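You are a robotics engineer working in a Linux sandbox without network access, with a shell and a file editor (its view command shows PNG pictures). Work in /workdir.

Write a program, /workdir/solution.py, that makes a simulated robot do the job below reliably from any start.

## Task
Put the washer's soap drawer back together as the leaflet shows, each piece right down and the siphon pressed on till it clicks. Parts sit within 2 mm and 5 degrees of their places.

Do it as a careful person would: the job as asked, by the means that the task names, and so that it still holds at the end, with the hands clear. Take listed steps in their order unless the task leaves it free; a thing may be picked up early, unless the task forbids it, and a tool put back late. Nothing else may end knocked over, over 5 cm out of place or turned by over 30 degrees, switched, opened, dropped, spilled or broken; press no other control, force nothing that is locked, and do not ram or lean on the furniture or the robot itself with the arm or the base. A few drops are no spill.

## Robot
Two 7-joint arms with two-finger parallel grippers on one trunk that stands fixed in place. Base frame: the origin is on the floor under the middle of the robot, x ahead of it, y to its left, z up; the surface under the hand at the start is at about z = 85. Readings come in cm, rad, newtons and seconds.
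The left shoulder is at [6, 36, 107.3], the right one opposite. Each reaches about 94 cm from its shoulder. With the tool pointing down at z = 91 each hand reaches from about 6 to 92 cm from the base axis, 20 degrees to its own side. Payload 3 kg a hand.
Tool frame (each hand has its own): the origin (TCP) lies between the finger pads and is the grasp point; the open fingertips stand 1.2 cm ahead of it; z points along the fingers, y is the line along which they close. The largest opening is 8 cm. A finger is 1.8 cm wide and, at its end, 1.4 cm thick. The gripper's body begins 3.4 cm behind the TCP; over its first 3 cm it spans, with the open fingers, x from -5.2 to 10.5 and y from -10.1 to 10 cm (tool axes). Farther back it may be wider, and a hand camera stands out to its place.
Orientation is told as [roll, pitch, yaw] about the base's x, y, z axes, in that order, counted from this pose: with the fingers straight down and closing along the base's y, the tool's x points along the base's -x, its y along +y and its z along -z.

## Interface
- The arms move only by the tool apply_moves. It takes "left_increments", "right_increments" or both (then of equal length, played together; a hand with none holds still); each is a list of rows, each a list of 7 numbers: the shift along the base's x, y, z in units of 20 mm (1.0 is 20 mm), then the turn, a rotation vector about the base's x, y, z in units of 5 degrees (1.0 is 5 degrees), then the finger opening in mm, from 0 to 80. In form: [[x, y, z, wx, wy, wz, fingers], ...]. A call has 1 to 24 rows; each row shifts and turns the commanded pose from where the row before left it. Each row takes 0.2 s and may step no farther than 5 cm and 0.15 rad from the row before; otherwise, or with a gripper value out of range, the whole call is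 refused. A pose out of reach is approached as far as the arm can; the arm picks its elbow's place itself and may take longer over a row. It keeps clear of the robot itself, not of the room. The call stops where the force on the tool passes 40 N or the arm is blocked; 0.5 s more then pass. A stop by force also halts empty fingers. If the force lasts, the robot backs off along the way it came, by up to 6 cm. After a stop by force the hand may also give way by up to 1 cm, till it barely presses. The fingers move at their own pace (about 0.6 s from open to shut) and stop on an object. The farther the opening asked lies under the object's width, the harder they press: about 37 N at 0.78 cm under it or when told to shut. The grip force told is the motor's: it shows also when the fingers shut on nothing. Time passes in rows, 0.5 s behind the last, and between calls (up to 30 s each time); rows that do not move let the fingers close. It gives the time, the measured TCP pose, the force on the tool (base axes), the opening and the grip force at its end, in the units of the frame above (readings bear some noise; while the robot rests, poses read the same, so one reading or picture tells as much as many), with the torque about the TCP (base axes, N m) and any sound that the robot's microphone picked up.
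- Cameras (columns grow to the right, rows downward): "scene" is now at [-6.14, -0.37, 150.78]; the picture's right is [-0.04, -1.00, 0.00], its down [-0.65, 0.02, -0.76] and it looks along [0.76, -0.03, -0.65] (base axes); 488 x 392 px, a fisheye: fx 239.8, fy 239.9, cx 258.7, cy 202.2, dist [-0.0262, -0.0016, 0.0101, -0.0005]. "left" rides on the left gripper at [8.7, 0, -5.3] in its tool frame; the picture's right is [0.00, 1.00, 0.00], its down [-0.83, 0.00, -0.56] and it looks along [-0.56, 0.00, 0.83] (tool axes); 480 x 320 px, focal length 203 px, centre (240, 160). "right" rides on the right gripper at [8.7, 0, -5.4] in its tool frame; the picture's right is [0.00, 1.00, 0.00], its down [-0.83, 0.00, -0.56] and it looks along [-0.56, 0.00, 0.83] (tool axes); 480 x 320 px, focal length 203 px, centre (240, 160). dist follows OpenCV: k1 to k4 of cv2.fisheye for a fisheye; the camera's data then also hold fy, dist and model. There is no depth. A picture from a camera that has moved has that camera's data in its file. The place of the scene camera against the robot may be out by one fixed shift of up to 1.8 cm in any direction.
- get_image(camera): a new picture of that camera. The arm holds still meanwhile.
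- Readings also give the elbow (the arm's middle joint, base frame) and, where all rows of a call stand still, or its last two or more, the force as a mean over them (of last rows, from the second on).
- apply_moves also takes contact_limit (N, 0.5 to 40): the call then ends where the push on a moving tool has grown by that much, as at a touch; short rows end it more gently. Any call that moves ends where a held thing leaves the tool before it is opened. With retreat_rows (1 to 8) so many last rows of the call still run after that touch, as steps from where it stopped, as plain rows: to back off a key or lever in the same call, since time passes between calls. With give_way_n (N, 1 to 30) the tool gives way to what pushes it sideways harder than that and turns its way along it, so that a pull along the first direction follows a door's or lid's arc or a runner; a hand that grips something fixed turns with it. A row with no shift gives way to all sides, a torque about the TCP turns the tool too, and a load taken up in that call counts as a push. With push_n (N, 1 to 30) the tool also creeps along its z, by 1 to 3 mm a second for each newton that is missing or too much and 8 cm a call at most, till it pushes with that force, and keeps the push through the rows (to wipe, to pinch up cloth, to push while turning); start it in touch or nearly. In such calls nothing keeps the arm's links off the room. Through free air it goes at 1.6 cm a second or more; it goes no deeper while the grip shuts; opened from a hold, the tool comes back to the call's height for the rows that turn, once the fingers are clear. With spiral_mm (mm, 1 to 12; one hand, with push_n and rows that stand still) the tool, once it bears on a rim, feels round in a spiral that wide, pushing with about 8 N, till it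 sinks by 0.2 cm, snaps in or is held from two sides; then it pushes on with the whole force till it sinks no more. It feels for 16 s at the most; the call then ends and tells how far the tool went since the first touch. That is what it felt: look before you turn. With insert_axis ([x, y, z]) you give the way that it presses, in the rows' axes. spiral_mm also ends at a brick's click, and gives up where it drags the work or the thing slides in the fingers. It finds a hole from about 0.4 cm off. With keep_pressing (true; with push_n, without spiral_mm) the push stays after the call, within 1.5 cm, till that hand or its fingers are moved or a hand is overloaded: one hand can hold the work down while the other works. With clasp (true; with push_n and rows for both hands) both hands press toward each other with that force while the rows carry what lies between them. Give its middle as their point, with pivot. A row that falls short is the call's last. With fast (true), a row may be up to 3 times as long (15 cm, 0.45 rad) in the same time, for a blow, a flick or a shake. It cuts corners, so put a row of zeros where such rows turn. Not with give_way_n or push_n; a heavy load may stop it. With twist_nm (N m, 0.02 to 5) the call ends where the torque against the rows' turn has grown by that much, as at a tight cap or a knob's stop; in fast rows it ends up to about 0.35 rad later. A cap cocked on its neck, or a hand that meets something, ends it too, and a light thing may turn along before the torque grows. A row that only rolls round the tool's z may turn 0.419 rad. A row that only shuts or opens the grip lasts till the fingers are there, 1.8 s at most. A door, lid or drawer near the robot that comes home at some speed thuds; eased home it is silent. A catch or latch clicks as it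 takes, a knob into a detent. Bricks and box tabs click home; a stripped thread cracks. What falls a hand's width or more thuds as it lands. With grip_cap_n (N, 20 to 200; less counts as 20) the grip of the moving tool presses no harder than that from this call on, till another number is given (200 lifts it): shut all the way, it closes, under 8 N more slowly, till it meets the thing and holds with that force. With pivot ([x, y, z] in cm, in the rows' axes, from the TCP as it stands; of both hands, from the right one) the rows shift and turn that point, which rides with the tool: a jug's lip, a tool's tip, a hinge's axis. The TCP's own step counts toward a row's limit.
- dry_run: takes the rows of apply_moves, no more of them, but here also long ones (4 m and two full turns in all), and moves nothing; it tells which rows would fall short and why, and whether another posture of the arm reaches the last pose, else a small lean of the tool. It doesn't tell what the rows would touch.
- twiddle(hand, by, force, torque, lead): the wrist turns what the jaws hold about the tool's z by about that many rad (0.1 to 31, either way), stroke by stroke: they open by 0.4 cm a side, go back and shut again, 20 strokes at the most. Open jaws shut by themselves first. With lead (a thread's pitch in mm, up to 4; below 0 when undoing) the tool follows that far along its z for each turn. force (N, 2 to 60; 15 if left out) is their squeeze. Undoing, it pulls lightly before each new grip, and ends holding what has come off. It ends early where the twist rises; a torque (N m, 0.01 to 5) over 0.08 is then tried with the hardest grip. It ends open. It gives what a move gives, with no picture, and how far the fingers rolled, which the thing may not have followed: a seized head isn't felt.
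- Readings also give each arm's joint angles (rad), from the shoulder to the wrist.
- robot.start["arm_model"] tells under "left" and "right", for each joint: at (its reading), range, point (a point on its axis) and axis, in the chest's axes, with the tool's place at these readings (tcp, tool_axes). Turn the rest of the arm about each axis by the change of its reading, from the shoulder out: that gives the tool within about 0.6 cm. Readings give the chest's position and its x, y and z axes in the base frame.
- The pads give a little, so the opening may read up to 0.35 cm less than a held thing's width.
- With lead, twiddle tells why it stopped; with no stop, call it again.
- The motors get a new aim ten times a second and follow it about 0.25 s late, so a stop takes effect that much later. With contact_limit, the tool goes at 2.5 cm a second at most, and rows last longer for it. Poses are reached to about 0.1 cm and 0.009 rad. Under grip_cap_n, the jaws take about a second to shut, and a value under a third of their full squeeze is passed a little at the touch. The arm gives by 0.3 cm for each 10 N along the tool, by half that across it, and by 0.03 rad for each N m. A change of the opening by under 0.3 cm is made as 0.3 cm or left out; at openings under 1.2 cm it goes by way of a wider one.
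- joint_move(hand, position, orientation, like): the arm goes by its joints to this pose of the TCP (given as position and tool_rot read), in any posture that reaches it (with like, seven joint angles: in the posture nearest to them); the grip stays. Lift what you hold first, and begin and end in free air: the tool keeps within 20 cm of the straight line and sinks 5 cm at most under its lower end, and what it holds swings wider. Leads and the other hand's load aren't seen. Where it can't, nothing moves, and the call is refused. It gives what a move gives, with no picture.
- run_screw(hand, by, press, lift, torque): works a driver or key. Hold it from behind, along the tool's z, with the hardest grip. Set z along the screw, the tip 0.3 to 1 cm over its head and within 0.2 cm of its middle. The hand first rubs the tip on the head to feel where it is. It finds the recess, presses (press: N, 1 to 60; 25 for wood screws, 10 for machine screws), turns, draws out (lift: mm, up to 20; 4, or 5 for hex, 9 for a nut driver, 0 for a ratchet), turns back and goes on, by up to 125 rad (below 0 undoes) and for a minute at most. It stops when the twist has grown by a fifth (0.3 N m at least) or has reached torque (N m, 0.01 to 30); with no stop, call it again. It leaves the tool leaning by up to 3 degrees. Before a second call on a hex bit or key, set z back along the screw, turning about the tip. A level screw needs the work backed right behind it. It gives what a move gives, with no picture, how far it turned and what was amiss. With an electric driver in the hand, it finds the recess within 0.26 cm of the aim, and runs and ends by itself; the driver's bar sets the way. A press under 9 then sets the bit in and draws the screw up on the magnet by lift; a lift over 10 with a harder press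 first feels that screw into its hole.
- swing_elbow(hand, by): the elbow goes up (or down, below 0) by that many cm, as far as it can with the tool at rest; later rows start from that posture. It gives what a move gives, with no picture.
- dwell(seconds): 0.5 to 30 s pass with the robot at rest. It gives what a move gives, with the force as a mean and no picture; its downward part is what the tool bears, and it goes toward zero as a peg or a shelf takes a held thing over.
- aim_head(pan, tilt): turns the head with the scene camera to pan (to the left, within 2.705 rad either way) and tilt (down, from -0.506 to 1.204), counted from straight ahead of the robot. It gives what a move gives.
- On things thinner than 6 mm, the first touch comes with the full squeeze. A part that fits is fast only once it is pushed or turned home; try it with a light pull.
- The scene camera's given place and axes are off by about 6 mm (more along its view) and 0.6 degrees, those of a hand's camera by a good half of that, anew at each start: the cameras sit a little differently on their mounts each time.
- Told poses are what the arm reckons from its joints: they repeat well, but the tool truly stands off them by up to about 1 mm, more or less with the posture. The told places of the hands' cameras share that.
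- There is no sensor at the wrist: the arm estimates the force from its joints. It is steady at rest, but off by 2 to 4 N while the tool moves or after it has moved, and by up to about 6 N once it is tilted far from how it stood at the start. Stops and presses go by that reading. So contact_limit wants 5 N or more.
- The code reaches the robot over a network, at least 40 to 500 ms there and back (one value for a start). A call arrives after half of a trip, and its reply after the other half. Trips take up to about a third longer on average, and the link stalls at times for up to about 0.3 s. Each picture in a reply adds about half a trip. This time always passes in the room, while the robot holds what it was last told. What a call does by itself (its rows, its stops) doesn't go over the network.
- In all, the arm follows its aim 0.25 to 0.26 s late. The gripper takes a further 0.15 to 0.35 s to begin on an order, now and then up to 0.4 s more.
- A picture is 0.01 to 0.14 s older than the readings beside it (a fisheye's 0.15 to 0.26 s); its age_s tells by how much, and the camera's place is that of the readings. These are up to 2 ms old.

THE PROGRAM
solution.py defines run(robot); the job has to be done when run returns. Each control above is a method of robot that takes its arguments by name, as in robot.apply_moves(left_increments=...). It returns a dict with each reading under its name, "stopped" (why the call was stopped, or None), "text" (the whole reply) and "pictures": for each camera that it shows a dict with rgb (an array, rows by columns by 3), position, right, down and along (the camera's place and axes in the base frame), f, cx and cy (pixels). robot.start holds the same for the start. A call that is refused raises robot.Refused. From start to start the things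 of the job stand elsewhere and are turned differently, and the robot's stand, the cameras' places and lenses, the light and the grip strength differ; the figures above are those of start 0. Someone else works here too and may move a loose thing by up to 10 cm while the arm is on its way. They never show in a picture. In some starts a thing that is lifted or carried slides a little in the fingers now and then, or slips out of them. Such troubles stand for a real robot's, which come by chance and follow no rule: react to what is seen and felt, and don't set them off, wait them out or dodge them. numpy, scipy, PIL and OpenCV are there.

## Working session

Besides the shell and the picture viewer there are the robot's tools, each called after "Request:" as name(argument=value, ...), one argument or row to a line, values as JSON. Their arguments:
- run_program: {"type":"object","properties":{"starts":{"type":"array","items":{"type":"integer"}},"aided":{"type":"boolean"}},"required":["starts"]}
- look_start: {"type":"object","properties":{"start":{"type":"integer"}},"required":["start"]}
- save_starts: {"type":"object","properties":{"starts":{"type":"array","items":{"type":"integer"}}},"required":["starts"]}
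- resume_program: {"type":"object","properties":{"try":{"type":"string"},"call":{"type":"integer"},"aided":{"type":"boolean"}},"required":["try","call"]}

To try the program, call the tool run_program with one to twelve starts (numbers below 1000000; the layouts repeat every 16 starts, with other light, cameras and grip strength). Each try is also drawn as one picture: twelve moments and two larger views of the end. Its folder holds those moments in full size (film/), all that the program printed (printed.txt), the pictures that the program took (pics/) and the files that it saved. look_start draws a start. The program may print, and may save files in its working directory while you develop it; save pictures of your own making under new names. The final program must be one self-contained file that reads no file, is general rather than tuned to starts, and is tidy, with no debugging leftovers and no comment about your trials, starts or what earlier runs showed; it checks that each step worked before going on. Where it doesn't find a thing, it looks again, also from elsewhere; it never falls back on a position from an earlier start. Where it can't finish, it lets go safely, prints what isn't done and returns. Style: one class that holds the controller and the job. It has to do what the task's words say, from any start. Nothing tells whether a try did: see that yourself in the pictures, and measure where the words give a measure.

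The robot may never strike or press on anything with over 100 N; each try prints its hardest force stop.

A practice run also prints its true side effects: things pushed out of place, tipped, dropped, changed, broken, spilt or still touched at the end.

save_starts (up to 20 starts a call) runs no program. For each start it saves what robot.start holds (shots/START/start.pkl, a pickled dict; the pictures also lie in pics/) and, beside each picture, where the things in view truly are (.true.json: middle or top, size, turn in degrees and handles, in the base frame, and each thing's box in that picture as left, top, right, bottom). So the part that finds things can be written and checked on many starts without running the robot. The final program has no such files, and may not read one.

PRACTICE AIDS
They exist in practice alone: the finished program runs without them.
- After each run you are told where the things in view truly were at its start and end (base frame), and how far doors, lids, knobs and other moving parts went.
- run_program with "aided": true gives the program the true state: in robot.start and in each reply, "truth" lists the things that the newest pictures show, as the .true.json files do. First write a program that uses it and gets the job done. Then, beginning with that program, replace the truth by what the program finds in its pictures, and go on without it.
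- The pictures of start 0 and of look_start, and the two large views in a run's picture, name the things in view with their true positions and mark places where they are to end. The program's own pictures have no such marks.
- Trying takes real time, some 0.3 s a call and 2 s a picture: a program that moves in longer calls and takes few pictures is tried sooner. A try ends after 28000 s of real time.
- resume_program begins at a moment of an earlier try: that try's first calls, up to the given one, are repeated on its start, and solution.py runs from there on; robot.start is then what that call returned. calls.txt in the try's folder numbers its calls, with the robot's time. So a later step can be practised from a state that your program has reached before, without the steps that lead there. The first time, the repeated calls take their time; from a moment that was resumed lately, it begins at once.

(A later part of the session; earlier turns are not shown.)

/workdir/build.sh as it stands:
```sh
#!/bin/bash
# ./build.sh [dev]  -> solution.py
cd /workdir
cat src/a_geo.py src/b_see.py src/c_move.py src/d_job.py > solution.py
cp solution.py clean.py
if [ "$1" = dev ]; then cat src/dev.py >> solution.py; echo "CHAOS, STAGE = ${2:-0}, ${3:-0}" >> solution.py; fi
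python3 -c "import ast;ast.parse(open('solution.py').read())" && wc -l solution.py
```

Request:
run_program(
  starts=[7008,7024,7043,7052,7069,7089,7097,7108,7119,7122],
  aided=true,
)

```text
start 7008: the program ran to its end; ended at 627 s after 350 calls; force stops 0; side effects: none; picture: runs/042_start7008/film.png
truly, at the start (base frame, cm): liquid gate middle [50.3, 11.5, 89.4], turned -90.0 degrees; drawer divider middle [58.8, 11.5, 89.4], turned -90.0 degrees; softener cover middle [66.2, -31.9, 86.8], turned 20.0 degrees; drawer front middle [49.9, 19.7, 89.6], turned 135.0 degrees; softener siphon middle [53.3, -24.9, 87.0], turned 168.0 degrees; leaflet middle [71.7, 10.0, 99.7], turned -90.0 degrees; laundry brush middle [51.0, 33.0, 87.1], turned -80.0 degrees; button press lever middle [79.3, -20.1, 114.2], turned to -0.0 degrees (shut 0.0, open 45.0); print key middle [81.0, 37.0, 95.7], slid to -0.0 (shut 0.0, open 0.3); press ram middle [80.0, -17.0, 99.8], slid to -0.0 (shut 0.0, open 5.2); soap drawer shell middle [55.5, -5.2, 88.6], turned -90.0 degrees; drawer kit board middle [55.5, -4.0, 86.2], turned -90.0 degrees; laundry soap bar middle [51.0, 50.0, 86.7], turned -75.0 degrees; ultrasonic timer middle [75.7, -41.5, 89.6], turned to 0.0 degrees (shut 0.0, open 270.0); button blank middle [51.0, -53.0, 85.9], turned -90.0 degrees; belt buckle middle [55.5, -54.0, 85.7], turned -90.0 degrees
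truly, at the end (base frame, cm): liquid gate middle [53.1, -8.7, 89.8], turned -90.0 degrees; drawer divider middle [58.4, -5.2, 89.8], turned -90.0 degrees; softener cover middle [58.5, -10.6, 91.7], turned -90.0 degrees; drawer front middle [55.4, 5.3, 89.8], turned -90.0 degrees; softener siphon middle [58.5, -12.4, 90.1], turned -45.0 degrees; laundry brush middle [51.0, 33.0, 87.1], turned -80.0 degrees; button blank middle [51.0, -53.0, 85.9], turned -90.0 degrees; laundry soap bar middle [51.0, 50.0, 86.7], turned -75.0 degrees; button blank middle [51.0, -57.0, 85.9], turned -90.0 degrees; button tray middle [53.0, -57.0, 86.2], turned -90.0 degrees; button blank middle [51.0, -61.0, 85.9], turned -90.0 degrees; belt buckle middle [55.5, -54.0, 85.7], turned -90.0 degrees; belt buckle middle [55.5, -60.0, 85.7], turned -90.0 degrees; ink pad middle [51.5, -73.0, 85.8], turned -90.0 degrees; ultrasonic timer middle [75.7, -41.5, 89.6], turned to 0.0 degrees (shut 0.0, open 270.0); paid stamp middle [51.0, -83.0, 88.9], turned -90.0 degrees
truly, parts that move: button press lever turns from 0 (shut) to 45 (open) degrees: -0 at the start, -0 to -0 on the way, -0 at the end; print key slides from 0 (shut) to 3 (open) mm: -0 at the start, -0 to -0 on the way, -0 at the end; press ram slides from 0 (shut) to 52 (open) mm: -0 at the start, -0 to -0 on the way, -0 at the end; ultrasonic timer turns from 0 (shut) to 270 (open) degrees: 0 at the start, 0 to 0 on the way, 0 at the end; laundry scale tare button slides from 0 (shut) to 2 (open) mm: -0 at the start, -0 to -0 on the way, -0 at the end; sealer arm turns from -28 (shut) to 0 (open) degrees: -28 at the start, -28 to -28 on the way, -28 at the end
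[161] Setback: not where it was: siphon.
[350] The drawer is back together.
[350] cpu 55 calls 350 pictures 55

start 7024: the program ran to its end; ended at 660 s after 333 calls; force stops 0; side effects: none; picture: runs/042_start7024/film.png
truly, at the start (base frame, cm): liquid gate middle [50.3, 11.5, 89.4], turned -90.0 degrees; drawer divider middle [58.8, 11.5, 89.4], turned -90.0 degrees; softener cover middle [66.2, -31.9, 86.8], turned 20.0 degrees; drawer front middle [49.9, 19.7, 89.6], turned 135.0 degrees; softener siphon middle [53.3, -24.9, 87.0], turned 168.0 degrees; leaflet middle [71.7, 10.0, 99.7], turned -90.0 degrees; sealer arm middle [80.4, 12.4, 102.1], turned to -28.0 degrees (shut -28.0, open 0.0); button press lever middle [79.3, -20.1, 114.2], turned to -0.0 degrees (shut 0.0, open 45.0); print key middle [81.0, 37.0, 95.7], slid to -0.0 (shut 0.0, open 0.3); laundry brush middle [51.0, 33.0, 87.1], turned -80.0 degrees; press ram middle [80.0, -17.0, 99.8], slid to -0.0 (shut 0.0, open 5.2); laundry soap bar middle [51.0, 50.0, 86.7], turned -75.0 degrees; ultrasonic timer middle [75.7, -41.5, 89.6], turned to 0.0 degrees (shut 0.0, open 270.0); laundry scale tare button middle [68.7, 54.6, 88.1], slid to -0.0 (shut 0.0, open 0.2); soap drawer shell middle [55.5, -5.2, 88.6], turned -90.0 degrees; button blank middle [51.0, -53.0, 85.9], turned -90.0 degrees
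truly, at the end (base frame, cm): liquid gate middle [53.1, -8.7, 89.8], turned -90.0 degrees; drawer divider middle [58.4, -5.1, 89.8], turned -90.0 degrees; softener cover middle [58.3, -10.3, 91.7], turned -89.0 degrees; drawer front middle [55.3, 5.3, 89.8], turned -90.0 degrees; softener siphon middle [58.4, -12.4, 90.1], turned 178.0 degrees; laundry brush middle [51.0, 33.0, 87.1], turned -80.0 degrees; button blank middle [51.0, -53.0, 85.9], turned -90.0 degrees; laundry soap bar middle [51.0, 50.0, 86.7], turned -75.0 degrees; button blank middle [51.0, -57.0, 85.9], turned -90.0 degrees; button tray middle [53.0, -57.0, 86.2], turned -90.0 degrees; button blank middle [51.0, -61.0, 85.9], turned -90.0 degrees; belt buckle middle [55.5, -54.0, 85.7], turned -90.0 degrees; belt buckle middle [55.5, -60.0, 85.7], turned -90.0 degrees; ink pad middle [51.5, -73.0, 85.8], turned -90.0 degrees; plastic jug middle [53.0, 65.9, 91.3], turned 90.0 degrees; ultrasonic timer middle [75.7, -41.5, 89.6], turned to 0.0 degrees (shut 0.0, open 270.0)
truly, parts that move: sealer arm turns from -28 (shut) to 0 (open) degrees: -28 at the start, -28 to -28 on the way, -28 at the end; button press lever turns from 0 (shut) to 45 (open) degrees: -0 at the start, -0 to -0 on the way, -0 at the end; print key slides from 0 (shut) to 3 (open) mm: -0 at the start, -0 to -0 on the way, -0 at the end; press ram slides from 0 (shut) to 52 (open) mm: -0 at the start, -0 to -0 on the way, -0 at the end; ultrasonic timer turns from 0 (shut) to 270 (open) degrees: 0 at the start, 0 to 0 on the way, 0 at the end; laundry scale tare button slides from 0 (shut) to 2 (open) mm: -0 at the start, -0 to -0 on the way, -0 at the end; till key 2 slides from 0 (shut) to 3 (open) mm: -0 at the start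, -0 to -0 on the way, -0 at the end; till key 1 slides from 0 (shut) to 3 (open) mm: -0 at the start, -0 to -0 on the way, -0 at the end
[218] Setback: not where it was: cover.
[333] The drawer is back together.
[333] cpu 54 calls 333 pictures 53

start 7043: the program ran to its end; ended at 871 s after 385 calls; force stops 0; side effects: none; picture: runs/042_start7043/film.png
truly, at the start (base frame, cm): liquid gate middle [65.3, 11.5, 89.4], turned -90.0 degrees; drawer divider middle [73.8, 11.5, 89.4], turned -90.0 degrees; softener cover middle [63.3, -31.2, 87.4], turned 46.0 degrees; drawer front middle [62.3, 20.7, 89.6], turned -68.0 degrees; softener siphon middle [87.3, -27.5, 85.9], turned -11.0 degrees; soap drawer shell middle [70.5, -5.2, 88.6], turned -90.0 degrees; drawer kit board middle [70.5, -4.0, 86.2], turned -90.0 degrees; button press lever middle [94.3, -20.1, 114.2], turned to -0.0 degrees (shut 0.0, open 45.0); laundry brush middle [66.0, 33.0, 87.1], turned -80.0 degrees; button blank middle [66.0, -53.0, 85.9], turned -90.0 degrees; press ram middle [95.0, -17.0, 99.8], slid to -0.0 (shut 0.0, open 5.2); belt buckle middle [70.5, -54.0, 85.7], turned -90.0 degrees; button blank middle [66.0, -57.0, 85.9], turned -90.0 degrees; leaflet middle [86.7, 10.0, 99.7], turned -90.0 degrees; button tray middle [68.0, -57.0, 86.2], turned -90.0 degrees; ultrasonic timer middle [90.7, -41.5, 89.6], turned to 0.0 degrees (shut 0.0, open 270.0)
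truly, at the end (base frame, cm): liquid gate middle [68.2, -8.7, 89.8], turned -90.0 degrees; drawer divider middle [73.5, -5.1, 89.8], turned -90.0 degrees; softener cover middle [73.6, -10.3, 91.7], turned -90.0 degrees; drawer front middle [70.5, 5.3, 89.8], turned -90.0 degrees; softener siphon middle [73.5, -12.4, 90.1], turned -4.0 degrees; laundry brush middle [66.0, 33.0, 87.1], turned -80.0 degrees; button blank middle [66.0, -53.0, 85.9], turned -90.0 degrees; button blank middle [66.0, -57.0, 85.9], turned -90.0 degrees; laundry soap bar middle [66.0, 50.0, 86.7], turned -75.0 degrees; button tray middle [68.0, -57.0, 86.2], turned -90.0 degrees; button blank middle [66.0, -61.0, 85.9], turned -90.0 degrees; belt buckle middle [70.5, -54.0, 85.7], turned -90.0 degrees; belt buckle middle [70.5, -60.0, 85.7], turned -90.0 degrees; ink pad middle [66.5, -73.0, 85.8], turned -90.0 degrees; plastic jug middle [68.0, 65.9, 91.3], turned 90.0 degrees
truly, parts that move: button press lever turns from 0 (shut) to 45 (open) degrees: -0 at the start, -0 to -0 on the way, -0 at the end; press ram slides from 0 (shut) to 52 (open) mm: -0 at the start, -0 to -0 on the way, -0 at the end; ultrasonic timer turns from 0 (shut) to 270 (open) degrees: 0 at the start, 0 to 0 on the way, 0 at the end; laundry scale tare button slides from 0 (shut) to 2 (open) mm: -0 at the start, -0 to -0 on the way, -0 at the end; sealer arm turns from -28 (shut) to 0 (open) degrees: -28 at the start, -28 to -28 on the way, -28 at the end; printer switch turns from 0 (shut) to 50 (open) degrees: -0 at the start, -0 to -0 on the way, -0 at the end; till drawer slides from 0 (shut) to 140 (open) mm: 0 at the start, 0 to 0 on the way, 0 at the end; till key 1 slides from 0 (shut) to 3 (open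) mm: -0 at the start, -0 to -0 on the way, -0 at the end
[385] The drawer is back together.
[385] cpu 66 calls 385 pictures 60

start 7052: the program ran to its end; ended at 997 s after 508 calls; force stops 0; side effects: none; picture: runs/042_start7052/film.png
truly, at the start (base frame, cm): liquid gate middle [60.3, 11.5, 89.4], turned -90.0 degrees; drawer divider middle [68.8, 11.5, 89.4], turned -90.0 degrees; softener cover middle [62.3, -30.1, 87.3], turned 41.0 degrees; drawer front middle [65.4, 8.4, 89.6], turned -94.0 degrees; softener siphon middle [71.5, -18.6, 87.0], turned -130.0 degrees; laundry brush middle [61.0, 33.0, 87.1], turned -80.0 degrees; button press lever middle [89.3, -20.1, 114.2], turned to -0.0 degrees (shut 0.0, open 45.0); leaflet middle [81.7, 10.0, 99.7], turned -90.0 degrees; soap drawer shell middle [65.5, -5.2, 88.6], turned -90.0 degrees; drawer kit board middle [65.5, -4.0, 86.2], turned -90.0 degrees; press ram middle [90.0, -17.0, 99.8], slid to -0.0 (shut 0.0, open 5.2); button blank middle [61.0, -53.0, 85.9], turned -90.0 degrees; belt buckle middle [65.5, -54.0, 85.7], turned -90.0 degrees; ultrasonic timer middle [85.7, -41.5, 89.6], turned to 0.0 degrees (shut 0.0, open 270.0); button blank middle [61.0, -57.0, 85.9], turned -90.0 degrees; button tray middle [63.0, -57.0, 86.2], turned -90.0 degrees
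truly, at the end (base frame, cm): liquid gate middle [63.2, -8.7, 89.8], turned 91.0 degrees; drawer divider middle [68.5, -5.2, 89.8], turned -89.0 degrees; softener cover middle [68.6, -10.3, 91.7], turned -90.0 degrees; drawer front middle [65.4, 5.3, 89.8], turned -90.0 degrees; softener siphon middle [68.5, -12.3, 90.1], turned -54.0 degrees; laundry brush middle [61.0, 33.0, 87.1], turned -80.0 degrees; button blank middle [61.0, -53.0, 85.9], turned -90.0 degrees; laundry soap bar middle [61.0, 50.0, 86.7], turned -75.0 degrees; button blank middle [61.0, -57.0, 85.9], turned -90.0 degrees; button tray middle [63.0, -57.0, 86.2], turned -90.0 degrees; button blank middle [61.0, -61.0, 85.9], turned -90.0 degrees; belt buckle middle [65.5, -54.0, 85.7], turned -90.0 degrees; belt buckle middle [65.5, -60.0, 85.7], turned -90.0 degrees; ink pad middle [61.5, -73.0, 85.8], turned -90.0 degrees; plastic jug middle [63.0, 65.9, 91.3], turned 90.0 degrees; ultrasonic timer middle [85.7, -41.5, 89.6], turned to 0.0 degrees (shut 0.0, open 270.0)
truly, parts that move: button press lever turns from 0 (shut) to 45 (open) degrees: -0 at the start, -0 to -0 on the way, -0 at the end; press ram slides from 0 (shut) to 52 (open) mm: -0 at the start, -0 to -0 on the way, -0 at the end; ultrasonic timer turns from 0 (shut) to 270 (open) degrees: 0 at the start, 0 to 0 on the way, 0 at the end; laundry scale tare button slides from 0 (shut) to 2 (open) mm: -0 at the start, -0 to -0 on the way, -0 at the end; sealer arm turns from -28 (shut) to 0 (open) degrees: -28 at the start, -28 to -28 on the way, -28 at the end; print key slides from 0 (shut) to 3 (open) mm: -0 at the start, -0 to -0 on the way, -0 at the end
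[368] Setback: the cover has slipped out of the fingers.
[508] The drawer is back together.
[508] cpu 91 calls 508 pictures 83

start 7069: the program ran to its end; ended at 674 s after 360 calls; force stops 0; side effects: none; picture: runs/042_start7069/film.png
truly, at the start (base frame, cm): liquid gate middle [60.3, 11.5, 89.4], turned -90.0 degrees; drawer divider middle [68.8, 11.5, 89.4], turned -90.0 degrees; softener cover middle [58.2, -26.2, 87.3], turned 95.0 degrees; drawer front middle [69.3, 23.5, 89.6], turned 6.0 degrees; softener siphon middle [74.6, -14.2, 87.0], turned -18.0 degrees; laundry brush middle [61.0, 33.0, 87.1], turned -80.0 degrees; leaflet middle [81.7, 10.0, 99.7], turned -90.0 degrees; button press lever middle [89.3, -20.1, 114.2], turned to -0.0 degrees (shut 0.0, open 45.0); soap drawer shell middle [65.5, -5.2, 88.6], turned -90.0 degrees; drawer kit board middle [65.5, -4.0, 86.2], turned -90.0 degrees; press ram middle [90.0, -17.0, 99.8], slid to -0.0 (shut 0.0, open 5.2); laundry soap bar middle [61.0, 50.0, 86.7], turned -75.0 degrees; button blank middle [61.0, -53.0, 85.9], turned -90.0 degrees; print key middle [91.0, 37.0, 95.7], slid to -0.0 (shut 0.0, open 0.3); ultrasonic timer middle [85.7, -41.5, 89.6], turned to 0.0 degrees (shut 0.0, open 270.0); belt buckle middle [65.5, -54.0, 85.7], turned -90.0 degrees
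truly, at the end (base frame, cm): liquid gate middle [63.2, -8.9, 89.8], turned -90.0 degrees; drawer divider middle [68.6, -5.3, 89.8], turned -90.0 degrees; softener cover middle [68.6, -10.4, 91.7], turned -90.0 degrees; drawer front middle [65.6, 5.2, 89.8], turned -90.0 degrees; softener siphon middle [68.6, -12.5, 90.1], turned 168.0 degrees; laundry brush middle [61.0, 33.0, 87.1], turned -80.0 degrees; button blank middle [61.0, -53.0, 85.9], turned -90.0 degrees; button blank middle [61.0, -57.0, 85.9], turned -90.0 degrees; laundry soap bar middle [61.0, 50.0, 86.7], turned -75.0 degrees; button tray middle [63.0, -57.0, 86.2], turned -90.0 degrees; button blank middle [61.0, -61.0, 85.9], turned -90.0 degrees; belt buckle middle [65.5, -54.0, 85.7], turned -90.0 degrees; belt buckle middle [65.5, -60.0, 85.7], turned -90.0 degrees; ink pad middle [61.5, -73.0, 85.8], turned -90.0 degrees; plastic jug middle [63.0, 65.9, 91.3], turned 90.0 degrees; ultrasonic timer middle [85.7, -41.5, 89.6], turned to 0.0 degrees (shut 0.0, open 270.0)
truly, parts that move: button press lever turns from 0 (shut) to 45 (open) degrees: -0 at the start, -0 to -0 on the way, -0 at the end; press ram slides from 0 (shut) to 52 (open) mm: -0 at the start, -0 to -0 on the way, -0 at the end; print key slides from 0 (shut) to 3 (open) mm: -0 at the start, -0 to -0 on the way, -0 at the end; ultrasonic timer turns from 0 (shut) to 270 (open) degrees: 0 at the start, 0 to 0 on the way, 0 at the end; laundry scale tare button slides from 0 (shut) to 2 (open) mm: -0 at the start, -0 to -0 on the way, -0 at the end; sealer arm turns from -28 (shut) to 0 (open) degrees: -28 at the start, -28 to -28 on the way, -28 at the end; printer switch turns from 0 (shut) to 50 (open) degrees: -0 at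 the start, -0 to -0 on the way, -0 at the end
[166] Setback: the siphon has slid in the fingers.
[243] Setback: the fingers missed the cover.
[360] The drawer is back together.
[360] cpu 60 calls 360 pictures 57

start 7089: the program ran to its end; ended at 710 s after 356 calls; force stops 0; side effects: none; picture: runs/042_start7089/film.png
truly, at the start (base frame, cm): liquid gate middle [75.3, 21.5, 89.4], turned -90.0 degrees; drawer divider middle [83.8, 21.5, 89.4], turned -90.0 degrees; softener cover middle [75.2, -11.9, 87.3], turned -46.0 degrees; drawer front middle [81.3, 28.7, 89.6], turned -49.0 degrees; softener siphon middle [81.5, -20.8, 87.0], turned 6.0 degrees; soap drawer shell middle [80.5, 4.8, 88.6], turned -90.0 degrees; button press lever middle [104.3, -10.1, 114.2], turned to -0.0 degrees (shut 0.0, open 45.0); drawer kit board middle [80.5, 6.0, 86.2], turned -90.0 degrees; button blank middle [76.0, -43.0, 85.9], turned -90.0 degrees; belt buckle middle [80.5, -44.0, 85.7], turned -90.0 degrees; button blank middle [76.0, -47.0, 85.9], turned -90.0 degrees; press ram middle [105.0, -7.0, 99.8], slid to -0.0 (shut 0.0, open 5.2); button tray middle [78.0, -47.0, 86.2], turned -90.0 degrees; ultrasonic timer middle [100.7, -31.5, 89.6], turned to 0.0 degrees (shut 0.0, open 270.0)
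truly, at the end (base frame, cm): liquid gate middle [78.1, 1.3, 89.8], turned -90.0 degrees; drawer divider middle [83.5, 4.8, 89.8], turned -90.0 degrees; softener cover middle [83.4, -0.4, 91.7], turned -90.0 degrees; drawer front middle [80.4, 15.3, 89.8], turned -90.0 degrees; softener siphon middle [83.5, -2.4, 90.1], turned 168.0 degrees; laundry brush middle [76.0, 43.0, 87.1], turned -80.0 degrees; button blank middle [76.0, -43.0, 85.9], turned -90.0 degrees; laundry soap bar middle [76.0, 60.0, 86.7], turned -75.0 degrees; button blank middle [76.0, -47.0, 85.9], turned -90.0 degrees; button blank middle [76.0, -51.0, 85.9], turned -90.0 degrees; button tray middle [78.0, -47.0, 86.2], turned -90.0 degrees; belt buckle middle [80.5, -44.0, 85.7], turned -90.0 degrees; belt buckle middle [80.5, -50.0, 85.7], turned -90.0 degrees; ink pad middle [76.5, -63.0, 85.8], turned -90.0 degrees
truly, parts that move: button press lever turns from 0 (shut) to 45 (open) degrees: -0 at the start, -0 to -0 on the way, -0 at the end; press ram slides from 0 (shut) to 52 (open) mm: -0 at the start, -0 to -0 on the way, -0 at the end; ultrasonic timer turns from 0 (shut) to 270 (open) degrees: 0 at the start, 0 to 0 on the way, 0 at the end; sealer arm turns from -28 (shut) to 0 (open) degrees: -28 at the start, -28 to -28 on the way, -28 at the end; printer switch turns from 0 (shut) to 50 (open) degrees: -0 at the start, -0 to -0 on the way, -0 at the end
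[356] The drawer is back together.
[356] cpu 56 calls 356 pictures 55

start 7097: the program ran to its end; ended at 604 s after 329 calls; force stops 0; side effects: none; picture: runs/042_start7097/film.png
truly, at the start (base frame, cm): liquid gate middle [65.3, 16.5, 89.4], turned -90.0 degrees; drawer divider middle [73.8, 16.5, 89.4], turned -90.0 degrees; softener cover middle [80.6, -19.7, 87.2], turned 154.0 degrees; drawer front middle [66.5, 25.3, 89.6], turned -88.0 degrees; softener siphon middle [61.4, -20.3, 87.0], turned 110.0 degrees; laundry brush middle [66.0, 38.0, 87.1], turned -80.0 degrees; soap drawer shell middle [70.5, -0.2, 88.6], turned -90.0 degrees; button press lever middle [94.3, -15.1, 114.2], turned to -0.0 degrees (shut 0.0, open 45.0); leaflet middle [86.7, 15.0, 99.7], turned -90.0 degrees; button blank middle [66.0, -48.0, 85.9], turned -90.0 degrees; drawer kit board middle [70.5, 1.0, 86.2], turned -90.0 degrees; belt buckle middle [70.5, -49.0, 85.7], turned -90.0 degrees; button blank middle [66.0, -52.0, 85.9], turned -90.0 degrees; button tray middle [68.0, -52.0, 86.2], turned -90.0 degrees; press ram middle [95.0, -12.0, 99.8], slid to -0.0 (shut 0.0, open 5.2)
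truly, at the end (base frame, cm): liquid gate middle [68.1, -3.8, 89.8], turned -89.0 degrees; drawer divider middle [73.5, -0.3, 89.8], turned -90.0 degrees; softener cover middle [73.4, -5.4, 91.7], turned -90.0 degrees; drawer front middle [70.5, 10.2, 89.8], turned -90.0 degrees; softener siphon middle [73.5, -7.4, 90.1], turned -152.0 degrees; laundry brush middle [66.0, 38.0, 87.1], turned -80.0 degrees; button blank middle [66.0, -48.0, 85.9], turned -90.0 degrees; laundry soap bar middle [66.0, 55.0, 86.7], turned -75.0 degrees; button blank middle [66.0, -52.0, 85.9], turned -90.0 degrees; button tray middle [68.0, -52.0, 86.2], turned -90.0 degrees; button blank middle [66.0, -56.0, 85.9], turned -90.0 degrees; belt buckle middle [70.5, -49.0, 85.7], turned -90.0 degrees; belt buckle middle [70.5, -55.0, 85.7], turned -90.0 degrees; ink pad middle [66.5, -68.0, 85.8], turned -90.0 degrees; plastic jug middle [68.0, 70.9, 91.3], turned 90.0 degrees
truly, parts that move: button press lever turns from 0 (shut) to 45 (open) degrees: -0 at the start, -0 to -0 on the way, -0 at the end; press ram slides from 0 (shut) to 52 (open) mm: -0 at the start, -0 to -0 on the way, -0 at the end; laundry scale tare button slides from 0 (shut) to 2 (open) mm: -0 at the start, -0 to -0 on the way, -0 at the end; printer switch turns from 0 (shut) to 50 (open) degrees: -0 at the start, -0 to -0 on the way, -0 at the end; till key 3 slides from 0 (shut) to 3 (open) mm: -0 at the start, -0 to -0 on the way, -0 at the end; sealer arm turns from -28 (shut) to 0 (open) degrees: -28 at the start, -28 to -28 on the way, -28 at the end; ultrasonic timer turns from 0 (shut) to 270 (open) degrees: 0 at the start, 0 to 0 on the way, 0 at the end; till key 4 slides from 0 (shut) to 3 (open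) mm: -0 at the start, -0 to -0 on the way, -0 at the end
[329] The drawer is back together.
[329] cpu 48 calls 329 pictures 50

start 7108: the program ran to its end; ended at 660 s after 310 calls; force stops 0; side effects: none; picture: runs/042_start7108/film.png
truly, at the start (base frame, cm): liquid gate middle [60.3, 6.5, 89.4], turned -90.0 degrees; drawer divider middle [68.8, 6.5, 89.4], turned -90.0 degrees; softener cover middle [64.8, -35.1, 87.3], turned -104.0 degrees; drawer front middle [54.7, 10.0, 89.4], turned -86.0 degrees; softener siphon middle [73.6, -24.4, 87.0], turned 134.0 degrees; laundry brush middle [61.0, 28.0, 87.1], turned -80.0 degrees; leaflet middle [81.7, 5.0, 99.7], turned -90.0 degrees; soap drawer shell middle [65.5, -10.2, 88.6], turned -90.0 degrees; drawer kit board middle [65.5, -9.0, 86.2], turned -90.0 degrees; button press lever middle [89.3, -25.1, 114.2], turned to -0.0 degrees (shut 0.0, open 45.0); button blank middle [61.0, -58.0, 85.9], turned -90.0 degrees; belt buckle middle [65.5, -59.0, 85.7], turned -90.0 degrees; press ram middle [90.0, -22.0, 99.8], slid to -0.0 (shut 0.0, open 5.2); button blank middle [61.0, -62.0, 85.9], turned -90.0 degrees; laundry soap bar middle [61.0, 45.0, 86.7], turned -75.0 degrees; button tray middle [63.0, -62.0, 86.2], turned -90.0 degrees
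truly, at the end (base frame, cm): liquid gate middle [63.2, -13.8, 89.8], turned 90.0 degrees; drawer divider middle [68.6, -10.2, 89.8], turned -90.0 degrees; softener cover middle [68.6, -15.4, 91.7], turned -90.0 degrees; drawer front middle [65.5, 0.2, 89.8], turned -90.0 degrees; softener siphon middle [68.6, -17.5, 90.1], turned 166.0 degrees; laundry brush middle [61.0, 28.0, 87.1], turned -80.0 degrees; button blank middle [61.0, -58.0, 85.9], turned -90.0 degrees; laundry soap bar middle [61.0, 45.0, 86.7], turned -75.0 degrees; button blank middle [61.0, -62.0, 85.9], turned -90.0 degrees; button tray middle [63.0, -62.0, 86.2], turned -90.0 degrees; button blank middle [61.0, -66.0, 85.9], turned -90.0 degrees; belt buckle middle [65.5, -59.0, 85.7], turned -90.0 degrees; belt buckle middle [65.5, -65.0, 85.7], turned -90.0 degrees; ink pad middle [61.5, -78.0, 85.8], turned -90.0 degrees; plastic jug middle [63.0, 60.9, 91.3], turned 90.0 degrees; ultrasonic timer middle [85.7, -46.5, 89.6], turned to 0.0 degrees (shut 0.0, open 270.0)
truly, parts that move: button press lever turns from 0 (shut) to 45 (open) degrees: -0 at the start, -0 to -0 on the way, -0 at the end; press ram slides from 0 (shut) to 52 (open) mm: -0 at the start, -0 to -0 on the way, -0 at the end; laundry scale tare button slides from 0 (shut) to 2 (open) mm: -0 at the start, -0 to -0 on the way, -0 at the end; print key slides from 0 (shut) to 3 (open) mm: -0 at the start, -0 to -0 on the way, -0 at the end; ultrasonic timer turns from 0 (shut) to 270 (open) degrees: 0 at the start, 0 to 0 on the way, 0 at the end; sealer arm turns from -28 (shut) to 0 (open) degrees: -28 at the start, -28 to -28 on the way, -28 at the end; printer switch turns from 0 (shut) to 50 (open) degrees: -0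 at the start, -0 to -0 on the way, -0 at the end
[310] The drawer is back together.
[310] cpu 46 calls 310 pictures 48

start 7119: the program ran to its end; ended at 766 s after 397 calls; force stops 0; side effects: none; picture: runs/042_start7119/film.png
truly, at the start (base frame, cm): liquid gate middle [60.3, 16.5, 89.4], turned -90.0 degrees; drawer divider middle [68.8, 16.5, 89.4], turned -90.0 degrees; softener cover middle [70.3, -27.7, 87.2], turned -16.0 degrees; drawer front middle [61.4, 19.5, 89.6], turned 92.0 degrees; softener siphon middle [60.9, -15.2, 87.0], turned 130.0 degrees; leaflet middle [81.7, 15.0, 99.7], turned -90.0 degrees; button blank middle [61.0, -48.0, 85.9], turned -90.0 degrees; laundry brush middle [61.0, 38.0, 87.1], turned -80.0 degrees; soap drawer shell middle [65.5, -0.2, 88.6], turned -90.0 degrees; belt buckle middle [65.5, -49.0, 85.7], turned -90.0 degrees; drawer kit board middle [65.5, 1.0, 86.2], turned -90.0 degrees; button blank middle [61.0, -52.0, 85.9], turned -90.0 degrees; button press lever middle [89.3, -15.1, 114.2], turned to -0.0 degrees (shut 0.0, open 45.0); button tray middle [63.0, -52.0, 86.2], turned -90.0 degrees; button blank middle [61.0, -56.0, 85.9], turned -90.0 degrees; belt buckle middle [65.5, -55.0, 85.7], turned -90.0 degrees
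truly, at the end (base frame, cm): liquid gate middle [63.3, -3.8, 89.8], turned -90.0 degrees; drawer divider middle [68.6, -0.2, 89.8], turned -89.0 degrees; softener cover middle [68.6, -5.3, 91.7], turned -90.0 degrees; drawer front middle [65.6, 10.3, 89.8], turned -90.0 degrees; softener siphon middle [68.6, -7.4, 90.1], turned -179.0 degrees; laundry brush middle [61.0, 38.0, 87.1], turned -80.0 degrees; button blank middle [61.0, -48.0, 85.9], turned -90.0 degrees; laundry soap bar middle [61.0, 55.0, 86.7], turned -75.0 degrees; button blank middle [61.0, -52.0, 85.9], turned -90.0 degrees; button tray middle [63.0, -52.0, 86.2], turned -90.0 degrees; button blank middle [61.0, -56.0, 85.9], turned -90.0 degrees; belt buckle middle [65.5, -49.0, 85.7], turned -90.0 degrees; belt buckle middle [65.5, -55.0, 85.7], turned -90.0 degrees; ink pad middle [61.5, -68.0, 85.8], turned -90.0 degrees; plastic jug middle [63.0, 70.9, 91.3], turned 90.0 degrees; ultrasonic timer middle [85.7, -36.5, 89.6], turned to 0.0 degrees (shut 0.0, open 270.0)
truly, parts that move: button press lever turns from 0 (shut) to 45 (open) degrees: -0 at the start, -0 to -0 on the way, -0 at the end; laundry scale tare button slides from 0 (shut) to 2 (open) mm: -0 at the start, -0 to -0 on the way, -0 at the end; press ram slides from 0 (shut) to 52 (open) mm: -0 at the start, -0 to -0 on the way, -0 at the end; ultrasonic timer turns from 0 (shut) to 270 (open) degrees: 0 at the start, 0 to 0 on the way, 0 at the end; sealer arm turns from -28 (shut) to 0 (open) degrees: -28 at the start, -28 to -28 on the way, -28 at the end; till drawer slides from 0 (shut) to 140 (open) mm: 0 at the start, 0 to 0 on the way, 0 at the end
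[397] The drawer is back together.
[397] cpu 67 calls 397 pictures 63

start 7122: the program ran to its end; ended at 623 s after 339 calls; force stops 0; side effects: none; picture: runs/042_start7122/film.png
truly, at the start (base frame, cm): liquid gate middle [65.3, 21.5, 89.4], turned -90.0 degrees; drawer divider middle [73.8, 21.5, 89.4], turned -90.0 degrees; softener cover middle [64.1, -22.9, 87.2], turned -51.0 degrees; drawer front middle [72.5, 28.9, 89.6], turned -56.0 degrees; softener siphon middle [78.9, -4.5, 87.0], turned 86.0 degrees; laundry brush middle [66.0, 43.0, 87.1], turned -80.0 degrees; soap drawer shell middle [70.5, 4.8, 88.6], turned -90.0 degrees; leaflet middle [86.7, 20.0, 99.7], turned -90.0 degrees; drawer kit board middle [70.5, 6.0, 86.2], turned -90.0 degrees; press ram middle [95.0, -7.0, 99.8], slid to -0.0 (shut 0.0, open 5.2); button blank middle [66.0, -43.0, 85.9], turned -90.0 degrees; laundry soap bar middle [66.0, 60.0, 86.7], turned -75.0 degrees; belt buckle middle [70.5, -44.0, 85.7], turned -90.0 degrees; button blank middle [66.0, -47.0, 85.9], turned -90.0 degrees; button tray middle [68.0, -47.0, 86.2], turned -90.0 degrees; print key middle [96.0, 47.0, 95.7], slid to -0.0 (shut 0.0, open 0.3)
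truly, at the end (base frame, cm): liquid gate middle [68.1, 1.3, 89.8], turned -90.0 degrees; drawer divider middle [73.4, 4.8, 89.8], turned -90.0 degrees; softener cover middle [73.4, -0.3, 91.7], turned -90.0 degrees; drawer front middle [70.4, 15.3, 89.8], turned -90.0 degrees; softener siphon middle [73.4, -2.4, 90.1], turned -174.0 degrees; laundry brush middle [66.0, 43.0, 87.1], turned -80.0 degrees; button blank middle [66.0, -43.0, 85.9], turned -90.0 degrees; laundry soap bar middle [66.0, 60.0, 86.7], turned -75.0 degrees; button blank middle [66.0, -47.0, 85.9], turned -90.0 degrees; button tray middle [68.0, -47.0, 86.2], turned -90.0 degrees; button blank middle [66.0, -51.0, 85.9], turned -90.0 degrees; belt buckle middle [70.5, -44.0, 85.7], turned -90.0 degrees; belt buckle middle [70.5, -50.0, 85.7], turned -90.0 degrees; ink pad middle [66.5, -63.0, 85.8], turned -90.0 degrees; plastic jug middle [68.0, 75.9, 91.3], turned 90.0 degrees; paid stamp middle [66.0, -73.0, 88.9], turned -90.0 degrees
truly, parts that move: press ram slides from 0 (shut) to 52 (open) mm: -0 at the start, -0 to -0 on the way, -0 at the end; print key slides from 0 (shut) to 3 (open) mm: -0 at the start, -0 to -0 on the way, -0 at the end; laundry scale tare button slides from 0 (shut) to 2 (open) mm: -0 at the start, -0 to -0 on the way, -0 at the end; button press lever turns from 0 (shut) to 45 (open) degrees: -0 at the start, -0 to -0 on the way, -0 at the end; ultrasonic timer turns from 0 (shut) to 270 (open) degrees: 0 at the start, 0 to 0 on the way, 0 at the end; till key 1 slides from 0 (shut) to 3 (open) mm: -0 at the start, -0 to -0 on the way, -0 at the end; sealer arm turns from -28 (shut) to 0 (open) degrees: -28 at the start, -28 to -28 on the way, -28 at the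 end; printer switch turns from 0 (shut) to 50 (open) degrees: -0 at the start, -0 to -0 on the way, -0 at the end
[280] Setback: the front has slipped out of the fingers.
[339] The drawer is back together.
[339] cpu 53 calls 339 pictures 53
```

```bash
cd /workdir && ./build.sh && cmp solution.py clean.py && echo same; awk 'length>120' solution.py | wc -l; wc -l solution.py; cp solution.py good_043.py; cp -r src src_v043; python3 -c "import ast;ast.parse(open('solution.py').read())"; grep -n "truth\|open(\|imwrite\|np.save\|pickle" solution.py
```

```text
1762 solution.py
same
0
1762 solution.py
```

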